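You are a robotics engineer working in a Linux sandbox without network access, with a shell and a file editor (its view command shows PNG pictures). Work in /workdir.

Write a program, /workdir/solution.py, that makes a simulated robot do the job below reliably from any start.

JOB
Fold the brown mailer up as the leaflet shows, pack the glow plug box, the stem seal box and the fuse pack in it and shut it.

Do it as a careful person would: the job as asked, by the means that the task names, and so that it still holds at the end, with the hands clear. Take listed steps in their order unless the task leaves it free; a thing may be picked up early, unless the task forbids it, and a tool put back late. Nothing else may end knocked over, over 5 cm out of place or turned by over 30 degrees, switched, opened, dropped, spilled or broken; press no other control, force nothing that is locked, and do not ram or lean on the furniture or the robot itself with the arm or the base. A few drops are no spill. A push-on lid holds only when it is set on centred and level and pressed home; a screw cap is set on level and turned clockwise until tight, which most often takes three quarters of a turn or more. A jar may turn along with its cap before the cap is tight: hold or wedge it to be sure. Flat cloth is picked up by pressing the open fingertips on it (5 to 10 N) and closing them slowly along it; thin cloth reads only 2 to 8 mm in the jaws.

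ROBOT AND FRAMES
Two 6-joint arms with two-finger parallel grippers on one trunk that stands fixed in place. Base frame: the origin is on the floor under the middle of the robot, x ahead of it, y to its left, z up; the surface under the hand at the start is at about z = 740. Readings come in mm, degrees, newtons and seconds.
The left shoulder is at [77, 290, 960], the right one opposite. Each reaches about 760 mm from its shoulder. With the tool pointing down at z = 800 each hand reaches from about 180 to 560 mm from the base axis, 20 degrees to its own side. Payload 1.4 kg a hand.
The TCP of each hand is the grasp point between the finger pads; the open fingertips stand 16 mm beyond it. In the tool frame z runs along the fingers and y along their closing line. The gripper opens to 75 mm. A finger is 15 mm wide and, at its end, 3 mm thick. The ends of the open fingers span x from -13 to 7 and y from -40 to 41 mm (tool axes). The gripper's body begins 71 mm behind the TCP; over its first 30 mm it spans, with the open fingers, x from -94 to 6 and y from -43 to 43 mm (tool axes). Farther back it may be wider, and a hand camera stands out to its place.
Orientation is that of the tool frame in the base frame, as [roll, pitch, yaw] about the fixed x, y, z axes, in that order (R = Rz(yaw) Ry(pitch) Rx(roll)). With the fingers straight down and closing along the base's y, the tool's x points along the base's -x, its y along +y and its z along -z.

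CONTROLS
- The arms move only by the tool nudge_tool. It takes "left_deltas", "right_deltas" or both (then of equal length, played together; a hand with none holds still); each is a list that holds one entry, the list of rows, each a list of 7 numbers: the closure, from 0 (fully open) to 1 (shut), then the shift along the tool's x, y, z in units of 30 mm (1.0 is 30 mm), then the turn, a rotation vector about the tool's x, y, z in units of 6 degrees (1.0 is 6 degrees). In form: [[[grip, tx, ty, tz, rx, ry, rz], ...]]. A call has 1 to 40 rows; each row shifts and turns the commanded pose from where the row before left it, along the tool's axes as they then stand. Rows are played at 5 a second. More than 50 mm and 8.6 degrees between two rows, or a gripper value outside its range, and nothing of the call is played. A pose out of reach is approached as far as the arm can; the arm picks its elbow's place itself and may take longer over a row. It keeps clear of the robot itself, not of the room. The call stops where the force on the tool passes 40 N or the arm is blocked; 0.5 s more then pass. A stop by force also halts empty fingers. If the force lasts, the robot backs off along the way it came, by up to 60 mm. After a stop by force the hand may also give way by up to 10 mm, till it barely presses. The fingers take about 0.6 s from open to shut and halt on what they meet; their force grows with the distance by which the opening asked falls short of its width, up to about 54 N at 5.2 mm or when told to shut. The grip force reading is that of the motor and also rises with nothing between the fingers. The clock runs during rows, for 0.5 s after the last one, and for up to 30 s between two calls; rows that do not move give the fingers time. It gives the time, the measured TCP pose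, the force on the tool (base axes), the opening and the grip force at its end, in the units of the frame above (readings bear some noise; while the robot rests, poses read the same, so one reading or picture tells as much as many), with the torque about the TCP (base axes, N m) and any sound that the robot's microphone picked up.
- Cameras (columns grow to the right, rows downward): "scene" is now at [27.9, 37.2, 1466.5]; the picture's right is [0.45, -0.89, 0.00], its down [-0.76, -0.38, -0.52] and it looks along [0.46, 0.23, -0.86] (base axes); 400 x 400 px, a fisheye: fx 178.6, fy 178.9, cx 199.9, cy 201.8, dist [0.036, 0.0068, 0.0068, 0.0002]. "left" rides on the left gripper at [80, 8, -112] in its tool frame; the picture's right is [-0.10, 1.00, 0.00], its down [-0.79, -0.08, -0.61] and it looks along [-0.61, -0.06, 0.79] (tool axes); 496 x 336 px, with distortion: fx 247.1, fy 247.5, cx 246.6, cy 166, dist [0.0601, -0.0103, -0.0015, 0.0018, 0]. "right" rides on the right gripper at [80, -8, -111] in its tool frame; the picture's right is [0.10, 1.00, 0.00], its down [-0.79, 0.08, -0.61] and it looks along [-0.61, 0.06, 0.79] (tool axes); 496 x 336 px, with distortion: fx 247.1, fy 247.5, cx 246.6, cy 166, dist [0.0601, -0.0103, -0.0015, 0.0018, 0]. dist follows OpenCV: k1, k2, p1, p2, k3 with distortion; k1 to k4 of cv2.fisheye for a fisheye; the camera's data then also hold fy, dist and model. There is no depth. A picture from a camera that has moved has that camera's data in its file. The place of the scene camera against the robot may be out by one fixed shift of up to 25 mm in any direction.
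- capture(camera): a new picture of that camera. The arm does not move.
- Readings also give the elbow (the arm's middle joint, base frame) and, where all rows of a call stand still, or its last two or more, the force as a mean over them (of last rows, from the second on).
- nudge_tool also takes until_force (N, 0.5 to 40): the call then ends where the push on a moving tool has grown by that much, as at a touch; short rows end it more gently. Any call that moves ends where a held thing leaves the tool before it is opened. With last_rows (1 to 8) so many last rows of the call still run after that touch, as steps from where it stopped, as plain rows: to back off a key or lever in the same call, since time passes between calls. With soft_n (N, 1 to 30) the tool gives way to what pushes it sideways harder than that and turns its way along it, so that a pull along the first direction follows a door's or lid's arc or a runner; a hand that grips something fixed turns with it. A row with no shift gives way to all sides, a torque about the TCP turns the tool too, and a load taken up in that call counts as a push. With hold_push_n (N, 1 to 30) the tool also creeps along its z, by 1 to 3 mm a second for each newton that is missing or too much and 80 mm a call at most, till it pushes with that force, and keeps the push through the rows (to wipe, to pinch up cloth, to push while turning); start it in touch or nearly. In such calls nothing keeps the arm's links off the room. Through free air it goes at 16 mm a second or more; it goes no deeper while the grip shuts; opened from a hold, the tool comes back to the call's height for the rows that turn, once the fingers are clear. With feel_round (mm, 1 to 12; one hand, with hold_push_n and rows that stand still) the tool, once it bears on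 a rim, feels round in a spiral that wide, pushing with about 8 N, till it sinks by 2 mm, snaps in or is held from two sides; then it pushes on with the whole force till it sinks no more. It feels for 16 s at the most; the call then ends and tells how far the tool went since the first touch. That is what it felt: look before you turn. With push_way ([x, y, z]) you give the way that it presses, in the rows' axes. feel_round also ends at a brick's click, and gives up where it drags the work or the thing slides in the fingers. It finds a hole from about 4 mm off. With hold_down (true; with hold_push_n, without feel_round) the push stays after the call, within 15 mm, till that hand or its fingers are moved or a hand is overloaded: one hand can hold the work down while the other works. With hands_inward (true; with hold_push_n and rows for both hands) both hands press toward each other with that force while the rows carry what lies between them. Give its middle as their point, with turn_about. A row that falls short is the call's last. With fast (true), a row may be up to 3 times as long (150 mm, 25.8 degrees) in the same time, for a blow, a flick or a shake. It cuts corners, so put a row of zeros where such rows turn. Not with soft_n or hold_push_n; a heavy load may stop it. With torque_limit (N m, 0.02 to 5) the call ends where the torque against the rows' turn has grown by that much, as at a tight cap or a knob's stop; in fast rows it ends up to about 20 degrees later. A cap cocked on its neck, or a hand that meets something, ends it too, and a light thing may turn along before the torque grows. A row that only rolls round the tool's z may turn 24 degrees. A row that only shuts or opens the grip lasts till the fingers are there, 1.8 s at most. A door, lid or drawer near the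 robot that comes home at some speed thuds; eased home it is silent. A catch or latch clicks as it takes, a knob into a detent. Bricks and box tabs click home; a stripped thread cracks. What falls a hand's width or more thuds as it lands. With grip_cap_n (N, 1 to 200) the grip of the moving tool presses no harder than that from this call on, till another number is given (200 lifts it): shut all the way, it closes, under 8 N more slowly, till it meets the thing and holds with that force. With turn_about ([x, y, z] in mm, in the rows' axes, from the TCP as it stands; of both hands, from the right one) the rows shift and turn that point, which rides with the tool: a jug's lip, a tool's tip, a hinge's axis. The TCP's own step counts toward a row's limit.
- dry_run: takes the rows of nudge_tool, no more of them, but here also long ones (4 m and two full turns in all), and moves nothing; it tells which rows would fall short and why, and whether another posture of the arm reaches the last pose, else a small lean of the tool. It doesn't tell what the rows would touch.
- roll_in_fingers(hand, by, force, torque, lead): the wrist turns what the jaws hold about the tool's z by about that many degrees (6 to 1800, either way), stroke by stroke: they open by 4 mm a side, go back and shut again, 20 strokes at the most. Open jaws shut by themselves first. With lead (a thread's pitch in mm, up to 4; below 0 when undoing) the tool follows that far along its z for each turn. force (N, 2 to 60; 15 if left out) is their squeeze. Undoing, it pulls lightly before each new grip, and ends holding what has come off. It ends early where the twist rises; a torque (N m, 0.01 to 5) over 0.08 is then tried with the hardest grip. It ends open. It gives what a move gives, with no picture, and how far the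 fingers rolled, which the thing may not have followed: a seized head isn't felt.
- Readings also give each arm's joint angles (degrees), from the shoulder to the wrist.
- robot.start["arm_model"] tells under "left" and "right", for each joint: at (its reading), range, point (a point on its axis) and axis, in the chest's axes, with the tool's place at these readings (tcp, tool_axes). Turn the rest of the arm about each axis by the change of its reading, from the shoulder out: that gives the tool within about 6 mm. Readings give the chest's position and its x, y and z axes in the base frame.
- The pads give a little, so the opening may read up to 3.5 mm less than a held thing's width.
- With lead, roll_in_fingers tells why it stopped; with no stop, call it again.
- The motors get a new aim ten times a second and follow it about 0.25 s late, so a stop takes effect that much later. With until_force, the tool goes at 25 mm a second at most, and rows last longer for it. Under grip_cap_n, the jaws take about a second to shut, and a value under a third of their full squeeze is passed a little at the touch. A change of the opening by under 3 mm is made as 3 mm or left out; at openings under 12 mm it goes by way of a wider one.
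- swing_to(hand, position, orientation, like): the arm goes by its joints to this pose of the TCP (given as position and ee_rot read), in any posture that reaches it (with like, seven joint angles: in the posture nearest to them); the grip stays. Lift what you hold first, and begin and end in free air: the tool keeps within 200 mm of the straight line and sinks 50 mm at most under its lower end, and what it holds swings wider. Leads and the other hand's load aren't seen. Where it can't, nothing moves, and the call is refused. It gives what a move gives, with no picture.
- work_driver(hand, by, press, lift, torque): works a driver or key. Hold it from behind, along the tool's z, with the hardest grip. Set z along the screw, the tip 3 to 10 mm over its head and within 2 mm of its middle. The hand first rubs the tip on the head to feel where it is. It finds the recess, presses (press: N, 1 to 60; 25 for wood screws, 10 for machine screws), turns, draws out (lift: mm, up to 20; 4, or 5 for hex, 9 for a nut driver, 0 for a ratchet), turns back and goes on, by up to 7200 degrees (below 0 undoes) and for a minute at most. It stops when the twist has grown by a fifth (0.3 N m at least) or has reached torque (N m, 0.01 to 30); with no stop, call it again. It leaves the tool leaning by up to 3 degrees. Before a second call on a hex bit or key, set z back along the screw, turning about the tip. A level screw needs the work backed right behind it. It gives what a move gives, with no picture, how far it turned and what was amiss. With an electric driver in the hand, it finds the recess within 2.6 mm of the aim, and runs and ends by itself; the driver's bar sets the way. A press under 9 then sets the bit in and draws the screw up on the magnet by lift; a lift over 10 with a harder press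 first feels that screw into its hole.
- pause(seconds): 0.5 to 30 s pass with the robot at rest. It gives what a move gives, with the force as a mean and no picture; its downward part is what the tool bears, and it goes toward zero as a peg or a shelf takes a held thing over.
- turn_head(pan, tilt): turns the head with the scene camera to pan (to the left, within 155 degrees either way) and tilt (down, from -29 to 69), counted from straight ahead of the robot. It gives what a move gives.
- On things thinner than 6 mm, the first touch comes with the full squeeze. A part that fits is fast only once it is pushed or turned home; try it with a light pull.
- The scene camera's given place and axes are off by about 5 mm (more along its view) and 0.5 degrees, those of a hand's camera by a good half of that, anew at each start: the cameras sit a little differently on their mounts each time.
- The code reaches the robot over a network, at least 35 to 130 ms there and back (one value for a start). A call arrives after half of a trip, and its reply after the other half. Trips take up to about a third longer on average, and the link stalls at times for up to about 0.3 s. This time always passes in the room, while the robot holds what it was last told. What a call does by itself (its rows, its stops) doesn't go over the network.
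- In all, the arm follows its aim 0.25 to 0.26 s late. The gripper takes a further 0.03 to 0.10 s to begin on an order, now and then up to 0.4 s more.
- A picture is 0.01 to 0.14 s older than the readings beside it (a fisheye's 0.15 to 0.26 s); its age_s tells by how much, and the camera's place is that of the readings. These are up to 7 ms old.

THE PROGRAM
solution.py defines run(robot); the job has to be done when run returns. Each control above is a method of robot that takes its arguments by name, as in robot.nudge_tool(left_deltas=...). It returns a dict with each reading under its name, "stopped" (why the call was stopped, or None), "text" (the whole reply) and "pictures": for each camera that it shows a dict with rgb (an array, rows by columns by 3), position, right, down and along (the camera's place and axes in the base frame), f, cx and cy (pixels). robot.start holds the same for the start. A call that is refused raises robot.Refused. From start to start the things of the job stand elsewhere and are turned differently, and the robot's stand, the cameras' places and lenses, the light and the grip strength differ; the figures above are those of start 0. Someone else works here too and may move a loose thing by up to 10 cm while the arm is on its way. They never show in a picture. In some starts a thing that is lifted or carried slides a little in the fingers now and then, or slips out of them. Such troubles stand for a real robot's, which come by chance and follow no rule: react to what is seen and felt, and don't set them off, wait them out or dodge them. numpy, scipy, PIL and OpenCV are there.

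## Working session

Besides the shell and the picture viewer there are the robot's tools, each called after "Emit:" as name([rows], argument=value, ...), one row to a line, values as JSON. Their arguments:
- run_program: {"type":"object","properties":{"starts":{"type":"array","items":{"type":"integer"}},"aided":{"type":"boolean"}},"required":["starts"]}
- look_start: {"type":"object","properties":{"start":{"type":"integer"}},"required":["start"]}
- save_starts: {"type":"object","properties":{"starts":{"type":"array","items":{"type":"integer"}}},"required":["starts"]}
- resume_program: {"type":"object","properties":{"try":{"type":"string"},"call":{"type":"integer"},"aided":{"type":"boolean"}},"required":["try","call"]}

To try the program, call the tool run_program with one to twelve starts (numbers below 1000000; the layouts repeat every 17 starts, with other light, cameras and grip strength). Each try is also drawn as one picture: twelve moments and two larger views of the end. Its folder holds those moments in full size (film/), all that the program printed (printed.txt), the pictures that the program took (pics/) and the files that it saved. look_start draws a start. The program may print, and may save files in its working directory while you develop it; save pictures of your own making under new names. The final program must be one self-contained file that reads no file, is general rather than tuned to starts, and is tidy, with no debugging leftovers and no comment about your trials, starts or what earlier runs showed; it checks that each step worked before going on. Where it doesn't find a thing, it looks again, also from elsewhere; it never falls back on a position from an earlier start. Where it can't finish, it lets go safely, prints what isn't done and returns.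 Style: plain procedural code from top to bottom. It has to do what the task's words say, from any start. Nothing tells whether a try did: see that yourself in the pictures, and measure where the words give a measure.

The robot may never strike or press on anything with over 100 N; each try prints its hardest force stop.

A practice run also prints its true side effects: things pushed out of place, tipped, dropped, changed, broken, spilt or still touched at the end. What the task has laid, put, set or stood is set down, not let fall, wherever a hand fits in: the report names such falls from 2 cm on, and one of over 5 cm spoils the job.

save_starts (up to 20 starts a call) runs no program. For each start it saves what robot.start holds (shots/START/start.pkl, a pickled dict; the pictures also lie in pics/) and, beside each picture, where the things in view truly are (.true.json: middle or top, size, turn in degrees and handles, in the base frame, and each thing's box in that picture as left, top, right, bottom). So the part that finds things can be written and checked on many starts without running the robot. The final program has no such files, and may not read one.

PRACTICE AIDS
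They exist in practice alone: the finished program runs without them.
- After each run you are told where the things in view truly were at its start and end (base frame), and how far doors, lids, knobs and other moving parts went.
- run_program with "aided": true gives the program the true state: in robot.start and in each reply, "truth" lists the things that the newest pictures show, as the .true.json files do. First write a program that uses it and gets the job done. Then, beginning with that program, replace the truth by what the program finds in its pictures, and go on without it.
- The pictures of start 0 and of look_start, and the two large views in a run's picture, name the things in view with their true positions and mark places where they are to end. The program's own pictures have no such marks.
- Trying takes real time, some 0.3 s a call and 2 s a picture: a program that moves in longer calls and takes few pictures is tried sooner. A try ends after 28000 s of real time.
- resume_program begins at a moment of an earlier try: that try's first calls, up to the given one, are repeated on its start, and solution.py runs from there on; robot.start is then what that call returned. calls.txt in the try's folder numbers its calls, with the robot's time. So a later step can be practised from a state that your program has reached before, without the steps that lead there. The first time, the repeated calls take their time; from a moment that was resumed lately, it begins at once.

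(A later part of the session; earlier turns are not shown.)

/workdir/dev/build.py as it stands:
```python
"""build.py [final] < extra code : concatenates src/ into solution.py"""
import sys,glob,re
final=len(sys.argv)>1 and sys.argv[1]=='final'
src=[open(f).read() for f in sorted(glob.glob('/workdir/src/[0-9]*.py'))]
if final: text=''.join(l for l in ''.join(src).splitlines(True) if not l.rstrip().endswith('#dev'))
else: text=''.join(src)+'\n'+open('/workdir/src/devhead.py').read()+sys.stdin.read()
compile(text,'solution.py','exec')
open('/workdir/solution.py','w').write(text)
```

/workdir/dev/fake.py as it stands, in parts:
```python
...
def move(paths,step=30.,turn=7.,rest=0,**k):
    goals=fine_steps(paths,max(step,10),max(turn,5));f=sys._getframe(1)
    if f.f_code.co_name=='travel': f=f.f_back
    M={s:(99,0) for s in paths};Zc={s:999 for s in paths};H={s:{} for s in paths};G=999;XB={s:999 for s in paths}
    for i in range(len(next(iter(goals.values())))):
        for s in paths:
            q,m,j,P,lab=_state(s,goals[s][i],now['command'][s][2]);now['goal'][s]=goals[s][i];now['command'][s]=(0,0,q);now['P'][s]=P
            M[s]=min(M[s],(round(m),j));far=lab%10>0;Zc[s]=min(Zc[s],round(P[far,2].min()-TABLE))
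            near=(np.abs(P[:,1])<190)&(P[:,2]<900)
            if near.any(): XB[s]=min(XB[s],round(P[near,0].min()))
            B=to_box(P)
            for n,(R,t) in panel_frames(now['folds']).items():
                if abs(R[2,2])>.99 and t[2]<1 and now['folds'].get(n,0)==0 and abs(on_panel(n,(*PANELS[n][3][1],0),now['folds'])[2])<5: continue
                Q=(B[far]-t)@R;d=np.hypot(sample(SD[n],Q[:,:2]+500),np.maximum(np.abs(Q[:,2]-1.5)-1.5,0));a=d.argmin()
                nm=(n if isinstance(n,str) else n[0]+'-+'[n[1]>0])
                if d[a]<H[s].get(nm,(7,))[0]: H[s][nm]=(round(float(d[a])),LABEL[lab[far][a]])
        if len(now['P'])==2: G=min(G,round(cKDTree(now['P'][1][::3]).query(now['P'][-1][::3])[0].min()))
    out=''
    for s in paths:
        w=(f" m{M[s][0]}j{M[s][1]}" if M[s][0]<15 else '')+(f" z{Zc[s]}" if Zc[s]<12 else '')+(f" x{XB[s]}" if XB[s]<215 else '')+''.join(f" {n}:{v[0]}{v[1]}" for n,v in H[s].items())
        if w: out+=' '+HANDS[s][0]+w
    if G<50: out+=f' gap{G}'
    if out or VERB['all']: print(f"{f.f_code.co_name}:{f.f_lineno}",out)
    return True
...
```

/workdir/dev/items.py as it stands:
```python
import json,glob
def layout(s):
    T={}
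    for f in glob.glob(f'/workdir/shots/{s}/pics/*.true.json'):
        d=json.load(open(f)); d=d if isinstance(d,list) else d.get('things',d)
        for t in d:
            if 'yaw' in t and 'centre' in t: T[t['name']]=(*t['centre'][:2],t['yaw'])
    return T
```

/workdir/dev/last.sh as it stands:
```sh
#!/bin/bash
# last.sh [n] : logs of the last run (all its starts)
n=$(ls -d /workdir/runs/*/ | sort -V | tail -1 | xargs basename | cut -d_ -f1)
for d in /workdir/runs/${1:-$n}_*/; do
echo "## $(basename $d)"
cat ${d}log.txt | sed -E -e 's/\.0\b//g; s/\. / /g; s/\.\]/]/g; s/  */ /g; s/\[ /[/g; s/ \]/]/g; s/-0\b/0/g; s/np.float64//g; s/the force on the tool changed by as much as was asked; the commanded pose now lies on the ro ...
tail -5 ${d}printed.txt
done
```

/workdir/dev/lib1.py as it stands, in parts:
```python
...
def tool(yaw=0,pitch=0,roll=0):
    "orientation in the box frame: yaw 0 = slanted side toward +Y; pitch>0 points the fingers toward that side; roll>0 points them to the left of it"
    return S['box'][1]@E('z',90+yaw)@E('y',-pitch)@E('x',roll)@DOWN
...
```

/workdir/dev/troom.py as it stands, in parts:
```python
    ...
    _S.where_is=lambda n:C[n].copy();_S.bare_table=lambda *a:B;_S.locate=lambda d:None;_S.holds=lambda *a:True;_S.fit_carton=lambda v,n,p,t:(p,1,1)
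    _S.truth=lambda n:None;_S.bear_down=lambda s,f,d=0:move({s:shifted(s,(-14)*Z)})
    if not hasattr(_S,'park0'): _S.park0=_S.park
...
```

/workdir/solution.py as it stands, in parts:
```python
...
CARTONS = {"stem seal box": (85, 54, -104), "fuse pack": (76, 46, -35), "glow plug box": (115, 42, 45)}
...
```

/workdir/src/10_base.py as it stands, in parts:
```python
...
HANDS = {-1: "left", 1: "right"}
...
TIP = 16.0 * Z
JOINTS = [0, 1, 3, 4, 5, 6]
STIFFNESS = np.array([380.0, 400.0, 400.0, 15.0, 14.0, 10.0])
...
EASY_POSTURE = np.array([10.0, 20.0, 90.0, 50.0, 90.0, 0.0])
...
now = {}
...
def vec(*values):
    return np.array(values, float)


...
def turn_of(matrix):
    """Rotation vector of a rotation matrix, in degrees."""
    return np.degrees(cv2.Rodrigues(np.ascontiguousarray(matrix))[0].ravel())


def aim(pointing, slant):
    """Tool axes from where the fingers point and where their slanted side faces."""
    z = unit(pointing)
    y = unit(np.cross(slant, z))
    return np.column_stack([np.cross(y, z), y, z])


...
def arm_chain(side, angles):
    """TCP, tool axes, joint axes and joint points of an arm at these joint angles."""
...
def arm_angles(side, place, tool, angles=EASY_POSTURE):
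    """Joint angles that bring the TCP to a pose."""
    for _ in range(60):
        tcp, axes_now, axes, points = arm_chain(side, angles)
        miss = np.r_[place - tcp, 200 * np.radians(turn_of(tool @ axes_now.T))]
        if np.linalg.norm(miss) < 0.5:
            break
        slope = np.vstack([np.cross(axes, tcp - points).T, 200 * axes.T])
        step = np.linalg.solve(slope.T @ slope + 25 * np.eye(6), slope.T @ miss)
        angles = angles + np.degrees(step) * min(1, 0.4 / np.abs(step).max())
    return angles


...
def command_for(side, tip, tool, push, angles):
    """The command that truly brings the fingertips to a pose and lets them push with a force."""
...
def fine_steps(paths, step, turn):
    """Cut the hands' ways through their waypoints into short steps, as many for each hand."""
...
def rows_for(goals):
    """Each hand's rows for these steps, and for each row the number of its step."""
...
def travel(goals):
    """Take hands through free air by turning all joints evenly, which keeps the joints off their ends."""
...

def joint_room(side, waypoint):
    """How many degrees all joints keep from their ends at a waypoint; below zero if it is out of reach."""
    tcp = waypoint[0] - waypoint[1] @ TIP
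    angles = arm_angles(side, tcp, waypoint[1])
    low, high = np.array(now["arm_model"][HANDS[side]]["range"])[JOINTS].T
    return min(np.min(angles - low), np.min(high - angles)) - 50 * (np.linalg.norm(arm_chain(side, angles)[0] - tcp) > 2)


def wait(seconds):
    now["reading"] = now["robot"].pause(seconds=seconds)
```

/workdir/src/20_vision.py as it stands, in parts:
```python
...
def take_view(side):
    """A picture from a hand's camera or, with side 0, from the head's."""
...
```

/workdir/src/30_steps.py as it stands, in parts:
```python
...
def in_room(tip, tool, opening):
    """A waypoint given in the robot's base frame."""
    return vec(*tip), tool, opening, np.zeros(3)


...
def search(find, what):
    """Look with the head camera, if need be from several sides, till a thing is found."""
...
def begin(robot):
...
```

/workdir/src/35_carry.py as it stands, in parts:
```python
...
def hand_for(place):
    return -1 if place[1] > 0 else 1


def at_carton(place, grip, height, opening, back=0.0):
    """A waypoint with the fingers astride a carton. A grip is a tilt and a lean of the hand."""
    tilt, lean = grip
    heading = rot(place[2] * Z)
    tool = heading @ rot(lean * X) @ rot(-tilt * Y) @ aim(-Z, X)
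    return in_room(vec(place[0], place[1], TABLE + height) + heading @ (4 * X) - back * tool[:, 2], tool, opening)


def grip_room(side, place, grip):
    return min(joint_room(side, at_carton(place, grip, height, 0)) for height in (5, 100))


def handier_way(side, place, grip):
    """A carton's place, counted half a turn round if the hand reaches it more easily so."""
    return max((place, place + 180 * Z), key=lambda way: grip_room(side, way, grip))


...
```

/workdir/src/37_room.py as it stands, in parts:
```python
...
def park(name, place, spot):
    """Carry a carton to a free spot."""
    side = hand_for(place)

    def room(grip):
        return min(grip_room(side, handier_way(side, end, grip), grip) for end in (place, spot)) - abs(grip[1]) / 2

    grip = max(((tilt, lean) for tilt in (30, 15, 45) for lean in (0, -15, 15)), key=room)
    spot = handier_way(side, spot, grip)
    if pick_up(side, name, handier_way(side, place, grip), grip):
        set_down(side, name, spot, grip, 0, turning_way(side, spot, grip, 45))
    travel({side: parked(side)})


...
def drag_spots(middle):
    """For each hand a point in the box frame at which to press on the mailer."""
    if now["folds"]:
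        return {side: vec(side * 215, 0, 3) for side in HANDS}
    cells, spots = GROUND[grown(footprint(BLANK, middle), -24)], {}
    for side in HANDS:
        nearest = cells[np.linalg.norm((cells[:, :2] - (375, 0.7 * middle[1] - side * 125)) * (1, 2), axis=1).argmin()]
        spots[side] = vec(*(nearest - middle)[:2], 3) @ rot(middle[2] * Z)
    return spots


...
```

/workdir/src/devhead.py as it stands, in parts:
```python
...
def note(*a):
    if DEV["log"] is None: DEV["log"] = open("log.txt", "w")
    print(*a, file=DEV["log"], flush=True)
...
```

```bash
cd /workdir && python3 dev/build.py <<'E'
def run(robot):
    begin(robot)
    keep=dict(now["goal"]),dict(now["command"])
    for name,head,tilt in (("down cam-back",0,0),("tilt30",0,30),("tilt45",0,45),("side90",90,15),("sidem90",-90,15),("h45t15",45,15),("h135t0",135,0),("hm135t0",-135,0)):
        out=[]
        for y in (-50,-200,-300,-390,-480):
            now["goal"].update(keep[0]);now["command"].update(keep[1])
            way=[at_carton(vec(380,y,head),(tilt,0),100,75)]
            g=fine_steps({1:way},150,25)[1]+[at_carton(vec(x,y,head),(tilt,0),8,75) for x in range(380,179,-10)]
            rows,steps=rows_for({1:g})
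            n0=steps.index(len(g)-21)
            # merge the approach into long rows
            now["goal"].update(keep[0]);now["command"].update(keep[1])
            R=[];c=now["command"][1]
            for w in g:
                d=command_for(1,w[0],w[1],w[3],c[2]);R.append([0.]+((d[0]-c[0])@c[1]/30).tolist()+(turn_of(c[1].T@d[1])/6).tolist());c=d
            try: t=robot.dry_run(right_deltas=[R])["text"]
            except robot.Refused as e: t=str(e)
            m=re.search(r"row (\d+): ([^;)]*)",t)
            out.append((y,380-10*(int(m[1])-1-(len(g)-21)),m[2][:28]) if m else (y,t[:60]))
        note(name,out)
    now["goal"].update(keep[0]);now["command"].update(keep[1])
    travel({1:in_room((420,-200,900),aim((-0.25,0.3,-1),(-0.8,0.6,0)),75)})
    take_view(1)
    robot.turn_head(pan=150,tilt=-25);take_view(0)
E
```

```text
(no output)
```

Emit:
run_program(starts=[0])

```text
start 0: the program crashed; ended at 18 s after 44 calls; force stops 0; side effects: none; picture: runs/059_start0/film.png
truly, at the start (base frame, mm): brown mailer middle [425.0, 25.0, 741.0], turned -102.0 degrees; glow plug box middle [462.0, 378.0, 748.0], turned -87.0 degrees; brown mailer inside top [428.0, 24.0, 743.0], turned -102.0 degrees; stem seal box middle [365.0, -343.0, 748.0], turned 170.0 degrees; fuse pack middle [514.0, -360.0, 748.0], turned 35.0 degrees; brown mailer right inner wall middle [380.0, -190.0, 741.0], turned to 0.0 degrees (shut 90.0, open 0.0); brown mailer right wall top middle [388.0, -151.0, 741.0], turned to 0.0 degrees (shut 90.0, open 0.0); brown mailer left front ear middle [356.0, 170.0, 741.0], turned to -0.0 degrees (shut 90.0, open 0.0); brown mailer front wall middle [329.0, 45.0, 741.0], turned to 0.0 degrees (shut 90.0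, open 0.0); brown mailer right outer wall middle [396.0, -112.0, 741.0], turned to 0.0 degrees (shut 90.0, open 0.0); brown mailer right front ear middle [304.0, -80.0, 741.0], turned to -0.0 degrees (shut 90.0, open 0.0); brown mailer left outer wall middle [453.0, 162.0, 741.0], turned to 0.0 degrees (shut 90.0, open 0.0); brown mailer right back ear middle [493.0, -120.0, 741.0], turned to 0.0 degrees (shut 90.0, open 0.0); brown mailer left wall top middle [461.0, 201.0, 741.0], turned to 0.0 degrees (shut 90.0, open 0.0); brown mailer left inner wall middle [469.0, 239.0, 741.0], turned to 0.0 degrees (shut 90.0, open 0.0); brown mailer left back ear middle [545.0, 130.0, 741.0], turned to 0.0 degrees (shut 90.0, open 0.0)
truly, at the end (base frame, mm): brown mailer middle [425.0, 25.0, 741.0], turned -102.0 degrees; glow plug box middle [462.0, 378.0, 748.0], turned -87.0 degrees; brown mailer inside top [428.0, 24.0, 743.0], turned -102.0 degrees; stem seal box middle [365.0, -343.0, 748.0], turned 170.0 degrees; fuse pack middle [514.0, -360.0, 748.0], turned 35.0 degrees; brown mailer right inner wall middle [380.0, -190.0, 741.0], turned to 0.0 degrees (shut 90.0, open 0.0); brown mailer right wall top middle [388.0, -151.0, 741.0], turned to 0.0 degrees (shut 90.0, open 0.0); brown mailer right outer wall middle [396.0, -112.0, 741.0], turned to 0.0 degrees (shut 90.0, open 0.0); brown mailer right back ear middle [493.0, -120.0, 741.0], turned to 0.0 degrees (shut 90.0, open 0.0); brown mailer right front ear middle [304.0, -80.0, 741.0], turned to -0.0 degrees (shut 90.0, open 0.0); brown mailer right lid wing middle [591.0, -132.0, 741.0], turned to 0.0 degrees (shut 90.0, open 0.0); brown mailer back wall middle [521.0, 5.0, 741.0], turned to -0.0 degrees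 (shut 90.0, open 0.0); brown mailer lid middle [615.0, -15.0, 741.0], turned to -0.0 degrees (shut 90.0, open 0.0); brown mailer front wall middle [329.0, 45.0, 741.0], turned to 0.0 degrees (shut 90.0, open 0.0); brown mailer left front ear middle [356.0, 170.0, 741.0], turned to -0.0 degrees (shut 90.0, open 0.0); brown mailer left inner wall middle [469.0, 239.0, 741.0], turned to 0.0 degrees (shut 90.0, open 0.0)
truly, parts that move: brown mailer right inner wall turns from 90 (shut) to 0 (open) degrees: 0 at the start, 0 to 0 on the way, 0 at the end; brown mailer right wall top turns from 90 (shut) to 0 (open) degrees: 0 at the start, 0 to 0 on the way, 0 at the end; brown mailer left front ear turns from 90 (shut) to 0 (open) degrees: -0 at the start, -0 to -0 on the way, -0 at the end; brown mailer front wall turns from 90 (shut) to 0 (open) degrees: 0 at the start, 0 to 0 on the way, 0 at the end; brown mailer right outer wall turns from 90 (shut) to 0 (open) degrees: 0 at the start, 0 to 0 on the way, 0 at the end; brown mailer right front ear turns from 90 (shut) to 0 (open) degrees: -0 at the start, -0 to -0 on the way, -0 at the end; brown mailer left outer wall turns from 90 (shut) to 0 (open) degrees: 0 at the start, 0 to 0 on the way, 0 at the end; brown mailer right back ear turns from 90 (shut) to 0 (open) degrees: 0 at the start, 0 to 0 on the way, 0 at the end
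Traceback (most recent call last):
  File "solution.py", line 1582, in run
    travel({1:in_room((420,-200,900),aim((-0.25,0.3,-1),(-0.8,0.6,0)),75)})
    ~~~~~~^^^^^^^^^^^^^^^^^^^^^^^^^^^^^^^^^^^^^^^^^^^^^^^^^^^^^^^^^^^^^^^^^
  File "solution.py", line 262, in travel
    return move(paths, step=45, rest=1)
  File "solution.py", line 247, in move
    assert not DEV.get("strict", 1)  #dev
           ^^^^^^^^^^^^^^^^^^^^^^^^
AssertionError
```

```bash
cd /workdir && dev/last.sh | cut -c1-330; ls $(ls -d runs/* | tail -1)/pics
```

```text
## 059_start0
4 begin l[-441 -231 219] e[-1 -1 -1] F[-2 1 3] o75 r[497 -14 219] e[1 0 -1] F[2 2 2] o75 
down cam-back [(-50, 'every row is in reach'), (-200, 180, 'the arm would meet the robot'), (-300, 190, 'the arm would meet the robot'), (-390, 'every row is in reach'), (-480, 'every row is in reach')]
tilt30 [(-50, 310, 'the arm would meet the robot'), (-200, 310, 'the arm would meet the robot'), (-300, 310, 'the arm would meet the robot'), (-390, 310, 'the arm would meet the robot'), (-480, 200, 'the arm would meet the robot')]
tilt45 [(-50, 320, 'the arm would meet the robot'), (-200, 320, 'the arm would meet the robot'), (-300, 320, 'the arm would meet the robot'), (-390, 320, 'the arm would meet the robot'), (-480, 210, 'the arm would meet the robot')]
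side90 [(-50, 220, 'the arm would meet the robot'), (-200, 220, 'the arm would meet the robot'), (-300, 220, 'the arm would meet the robot'), (-390, 220, 'joint 6 at its end (1 is at '), (-480, 390, 'joint 6 at its end (1 is at ')]
sidem90 [(-50, 390, 'joint 6 at its end (1 is at '), (-200, 240, 'joint 6 at its end (1 is at '), (-300, 220, 'the arm would meet the robot'), (-390, 220, 'the arm would meet the robot'), (-480, 180, 'the arm would meet the robot')]
h45t15 [(-50, 250, 'the arm would meet the robot'), (-200, 250, 'the arm would meet the robot'), (-300, 250, 'the arm would meet the robot'), (-390, 210, 'the arm would meet the robot'), (-480, 190, 'the arm would meet the robot')]
h135t0 [(-50, 270, 'the arm would meet the robot'), (-200, 270, 'the arm would meet the robot'), (-300, 390, 'joint 6 at its end (1 is at '), (-390, 400, 'joint 6 at its end (1 is at '), (-480, 400, 'joint 6 at its end (1 is at ')]
hm135t0 [(-50, 400, 'joint 6 at its end (1 is at '), (-200, 390, 'joint 6 at its end (1 is at '), (-300, 390, 'joint 6 at its end (1 is at '), (-390, 270, 'the arm would meet the robot'), (-480, 'every row is in reach')]
18 run r[297 55 170] e[63 5 10] F[0 2 0] o75 right hand out of reach, approached as far as the arm can: row 25 (row 25: joint 6 at its end (1 is at the shoulder); short by 5 mm and 3 degrees)
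    return move(paths, step=45, rest=1)
  File "solution.py", line 247, in move
    assert not DEV.get("strict", 1)  #dev
           ^^^^^^^^^^^^^^^^^^^^^^^^
AssertionError
000_left.json
000_left.png
000_right.json
000_right.png
000_scene.json
000_scene.png
003_scene.json
003_scene.png
```

```bash
cd /workdir
python3 - <<'E'
s=open('src/10_base.py').read()
a=s.index('def joint_room(');b=s.index('def wait(')
s=s[:a]+'''def joint_room(side, waypoint):
    """How many degrees all joints keep from their ends at a waypoint; below zero if it is out of reach."""
    tcp = waypoint[0] - waypoint[1] @ TIP
    angles = arm_angles(side, tcp, waypoint[1])
    low, high = np.array(now["arm_model"][HANDS[side]]["range"])[JOINTS].T
    x, y, z = (tcp + HAND_CORNERS @ waypoint[1].T).T
    at_trunk = np.any((x < 190) & (np.abs(y) < 470) & (z < 880))
    too_far = np.linalg.norm(arm_chain(side, angles)[0] - tcp) > 2
    return min(np.min(angles - low), np.min(high - angles)) - 80 * (at_trunk or too_far)


'''+s[b:]
s=s.replace("JOINTS = [0","HAND_CORNERS = np.array([(88, 0, -118), (-94, 43, -60), (-94, -43, -60), (6, 43, -60), (6, -43, -60), (-44, 0, -150)])\nJOINTS = [0")
open('src/10_base.py','w').write(s)
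s=open('src/35_carry.py').read()
s=s.replace("    return min(joint_room(side, at_carton(place, grip, height, 0)) for height in (5, 100))","    return min(joint_room(side, at_carton(place, grip, height, 0, back)) for height, back in [(5, 0), (15, 70), (110, 40)])")
open('src/35_carry.py','w').write(s)
s=open('src/37_room.py').read()
s=s.replace("for tilt in (30, 15, 45) for lean","for tilt in (30, 15, 0, 45) for lean")
s=s.replace('''    def room(grip):
        return min(grip_room(side, handier_way(side, end, grip), grip) for end in (place, spot)) - abs(grip[1]) / 2
''','''    def room(grip):
        least = min(grip_room(side, handier_way(side, end, grip), grip) for end in (place, spot))
        return min(least, 20) - abs(grip[1]) / 3 - abs(grip[0] - 25) / 10
''')
s=s.replace("    spot = handier_way(side, spot, grip)\n","    spot = handier_way(side, spot, grip)\n    note('grip', grip, room(grip))  #dev\n")
s=s.replace("(375, 0.7","(385, 0.7")
open('src/37_room.py','w').write(s)
E
cd dev; sed -i 's/XB\[s\]<215/XB[s]<165/; s/M\[s\]\[0\]<15/M[s][0]<10/; s/np.abs(P\[:,1\])<190)&(P\[:,2\]<900)/np.abs(P[:,1])<440)\&(P[:,2]<865)/' fake.py; sed -i 's/_S.truth=lambda n:None;/_S.truth=lambda n:None;_S.note=lambda *a:a[0]=="grip" and print("   ",a[1],round(a[2]));/' troom.py;  time python3 troom.py 0 1 2 3 4 5 6 7 8 9 10 11 12 13 14 15 16 2>&1 | grep -vE "^(pick_up|set_down|set_jaws|<lambda>|drag_stroke):[0-9]+ +([lr] z[0-9]+ ?)+$" | cut -c1-150 | tr '\n' ' ' | sed 's/##/\n/g; s/  */ /g; s/\. / /g'
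```

```text
 layout 0 park stem [ 365 -343 170.] [ 400 -428 0.] (30, 0) 20 route [ 416 20 -103.] 4 max y 20.0 
 layout 1 park glow [550 467 105.] [512 404 0.] (30, -15) 14 park fuse [ 372 -223 -124.] [ 496 -380 0.] (30, 0) 20 park stem [ 529 -115 175.] [ 384 -428 0.] (30, 0) 20 route [356 140 -93.] 8 max y 140.0 
 layout 2 park stem [ 296 -296 -100.] [ 496 -380 0.] (15, 0) 19 park fuse [ 577 -160 160.] [ 384 -412 0.] (30, 0) 20 route [396 60 -83.] 4 max y 60.0 
 layout 3 park stem [ 400 -398 -130.] [ 496 -396 0.] (30, 0) 20 park fuse [ 609 -204 -109.] [ 384 -412 0.] (30, -15) 14 route [396 20 47.] 17 max y 140.0 
 layout 4 park fuse [ 646 -327 -59.] [ 560 -380 0.] (45, 0) 18 route [ 516 -140 37.] 15 max y 140.0 
 layout 5 park stem [ 334 -398 159.] [ 560 -428 0.] (30, 0) 20 pick_up:42 r x164 pick_up:46 r x150 park glow [373 376 1.] [464 388 -30.] (30, 0) 20 route [ 416 -180 -33.] 10 max y 180.0 
 layout 6 park stem [ 613 -378 62.] [ 528 -364 0.] (30, -15) 14 park glow [528 219 97.] [464 388 -30.] (30, 0) 19 route [ 356 -120 -83.] 7 max y 120.0 
 layout 7 park fuse [ 237 -204 -105.] [ 496 -380 0.] (30, 15) 14 park stem [ 424 -156 95.] [ 384 -428 0.] (30, 0) 20 route [ 356 180 -103.] 10 max y 180.0 
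 layout 8 park fuse [ 590 -376 -101.] [ 544 -412 0.] (30, -15) 14 park glow [ 445 345 -122.] [464 388 -30.] (30, 0) 20 park stem [ 462 -306 48.] [ 432 -428 0.] (30, 0) 20 route [ 376 40 -103.] 3 max y 40.0 
 layout 9 park stem [ 360 -342 -126.] [ 496 -380 0.] (30, 0) 20 park fuse [ 682 -259 10.] [ 384 -412 0.] (30, -15) 9 pick_up:41 r m9j2 pick_up:42 r m-28j2 pick_up:46 r m-24j2 <lambda>:12 r m-1j2 pick_up:50 r m-1j2 set_jaws:283 r m-1j2 pick_up:52 r m0j2 set_down:66 r m3j2 set_down:66 r m-51j2 set_down:66 r m-78j2 set_down:66 r m-98j2 set_down:66 r m-115j2 set_down:69 r m-117j2 <lambda>:12 r m-117j2 set_jaws:283 r m-117j2 set_down:73 r m-116j2 park:80 r m-96j2 route [476 -20 27.] 14 max y 80.0 drag_stroke:127 r m-90j2 drag_stroke:128 r m-78j2 drag_stroke:135 r m-96j2 drag_stroke:136 r m-100j2 drag_stroke:127 r m-90j2 drag_stroke:128 r m-77j2 drag_stroke:135 r m-89j2 drag_stroke:136 r m-95j2 drag_stroke:127 r m-90j2 drag_stroke:128 r m-79j2 drag_stroke:135 r m-97j2 drag_stroke:136 r m-102j2 drag_stroke:127 r m-92j2 drag_stroke:128 r m-75j2 drag_stroke:135 r m-92j2 drag_stroke:136 r m-98j2 drag_stroke:127 r m-93j2 drag_stroke:128 r m-79j2 drag_stroke:135 r m-86j2 drag_stroke:136 r m-95j2 
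 layout 10 park stem [ 257 -389 24.] [ 464 -460 0.] (30, -15) -22 pick_up:41 r m-16j5 pick_up:42 r m-17j5 pick_up:46 r m-16j5 <lambda>:12 r m-14j5 pick_up:50 r m-14j5 set_jaws:283 r m-14j5 pick_up:52 r m-14j5 set_down:66 r m-14j5 set_down:66 r m-11j5 park fuse [ 392 -339 -46.] [ 576 -444 0.] (30, 0) 20 park glow [420 330 0.] [464 388 -30.] (30, 0) 20 route [376 -80 47.] 19 max y 200.0 
 layout 11 park stem [ 295 -435 1.] [ 544 -380 0.] (15, 15) -40 park fuse [ 420 -378 25.] [ 432 -412 0.] (30, 0) 20 park glow [430 303 161.] [464 388 -30.] (30, 0) 20 route [ 436 -40 -113.] 5 max y 40.0 
 layout 12 park glow [305 460 -52.] [320 468 0.] (15, 0) 19 park stem [ 427 -347 145.] [ 496 -380 0.] (30, 0) 20 park fuse [437 -41 5.] [ 384 -412 0.] (30, 0) 20 route [ 416 240 -123.] 13 max y 240.0 
 layout 13 park fuse [ 513 -485 -118.] [ 432 -428 0.] (30, -15) 14 park glow [262 333 137.] [464 388 -30.] (0, 0) 11 route [ 356 -140 -113.] 8 max y 140.0 
 layout 14 park fuse [ 433 -377 91.] [ 496 -380 0.] (30, 0) 20 park glow [408 364 -72.] [496 404 0.] (30, 0) 20 park stem [ 298 -200 104.] [ 384 -428 0.] (15, 0) 19 route [ 356 100 -133.] 6 max y 100.0 
 layout 15 park stem [ 356 -239 -144.] [ 496 -380 0.] (30, 0) 20 park fuse [ 495 -126 -36.] [ 384 -412 0.] (30, 0) 20 route [336 100 -83.] 6 max y 100.0 
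 layout 16 park fuse [ 419 -292 106.] [ 512 -380 0.] (30, 0) 20 route [ 356 60 -113.] 4 max y 60.0 
real	2m0.606s
user	1m49.105s
sys	0m2.284s
```

View /workdir/tmp/m.png

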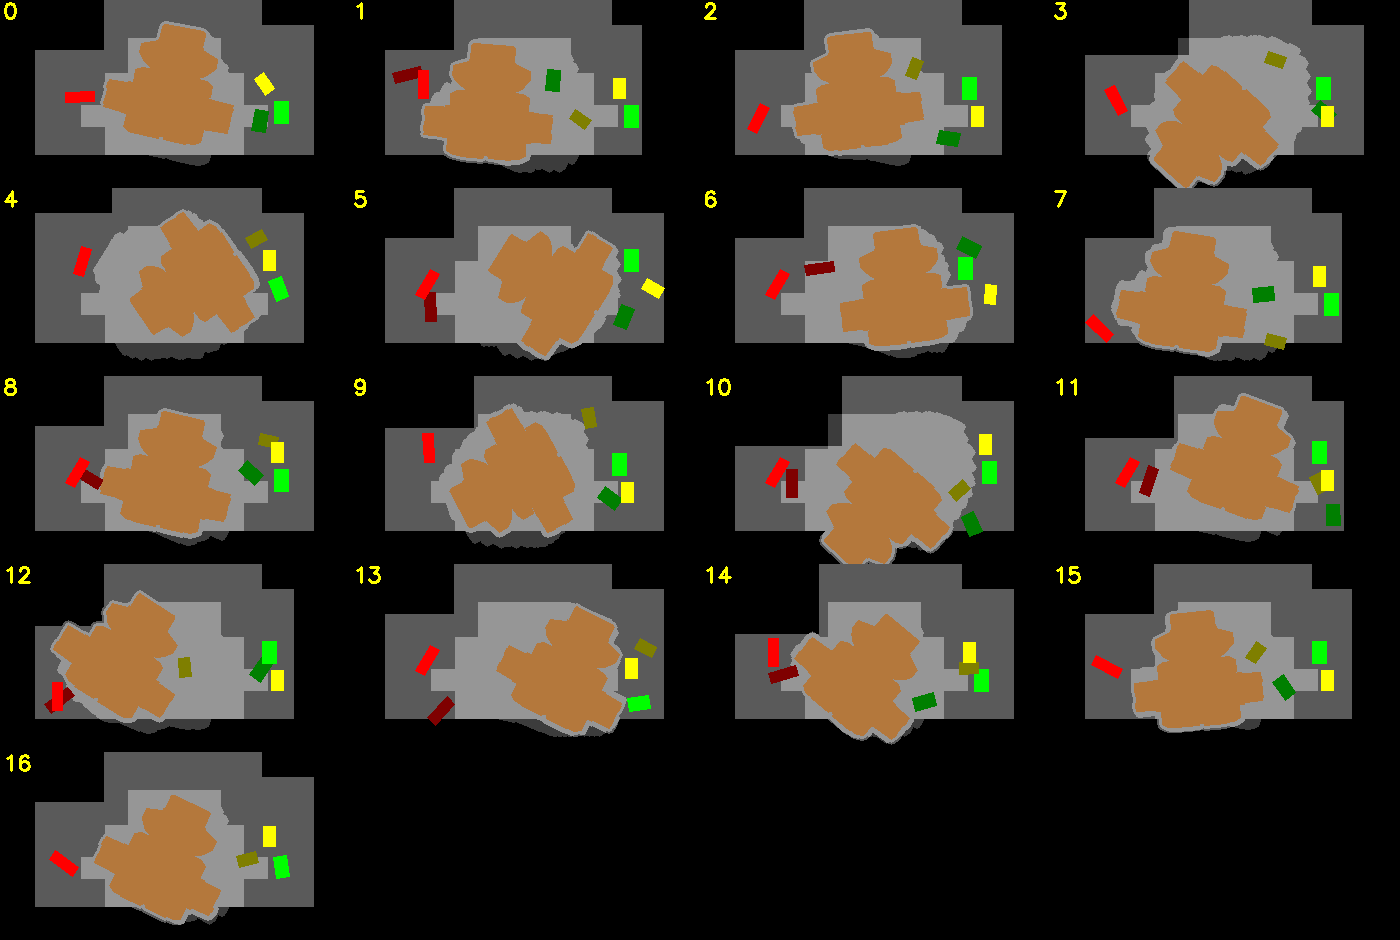

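```bash
cd /workdir && python3 - <<'E'
s=open('src/10_base.py').read()
s=s.replace("        angles = angles + np.degrees(step) * min(1, 0.4 / np.abs(step).max())\n","        angles = angles + np.degrees(step) * min(1, 0.4 / np.abs(step).max())\n        angles[2] = max(angles[2], 8)\n")
s=s.replace('''    tcp = waypoint[0] - waypoint[1] @ TIP
    angles = arm_angles(side, tcp, waypoint[1])
    low, high = np.array(now["arm_model"][HANDS[side]]["range"])[JOINTS].T
    x, y, z = (tcp + HAND_CORNERS @ waypoint[1].T).T
''','''    tcp, tool, angles = command_for(side, *waypoint[:2], np.zeros(3), EASY_POSTURE)
    low, high = np.array(now["arm_model"][HANDS[side]]["range"])[JOINTS].T
    x, y, z = (tcp + HAND_CORNERS @ tool.T).T
''').replace("return min(np.min(angles - low), np.min(high - angles)) - 80","return min(*(angles - low), *(high - angles), angles[2] - 15) - 80")
open('src/10_base.py','w').write(s)
E
cd dev; cat > tgrip.py <<'E'
from fake import *
from items import layout
for s in range(17):
    T=layout(s)
    for n in CARTONS:
        if n not in T: continue
        p=vec(*T[n]);side=hand_for(p)
        best={l:max((round(grip_room(side,handier_way(side,p,(t,q)),(t,q))),t,q) for t in (-12,0,15,30,45,55) for q in {l,-l}) for l in (0,)}
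        if best[0][0]<12:
            best.update({l:max((round(grip_room(side,handier_way(side,p,(t,q)),(t,q))),t,q) for t in (-12,0,15,30,45,55) for q in {l,-l}) for l in (8,15)})
            print(s,n,p,best)
E
time python3 tgrip.py
```

```text
1 glow plug box [550. 467. 105.] {0: (-78, 15, 0), 8: (17, 15, -8), 15: (32, -12, 15)}
6 stem seal box [ 613. -378.   62.] {0: (8, 55, 0), 8: (31, 55, -8), 15: (39, 30, -15)}
8 fuse pack [ 590. -376. -101.] {0: (-78, 15, 0), 8: (9, 15, -8), 15: (29, 15, -15)}
13 fuse pack [ 513. -485. -118.] {0: (5, -12, 0), 8: (24, 15, -8), 15: (36, 0, -15)}
real	0m28.117s
user	0m26.709s
sys	0m0.125s
```

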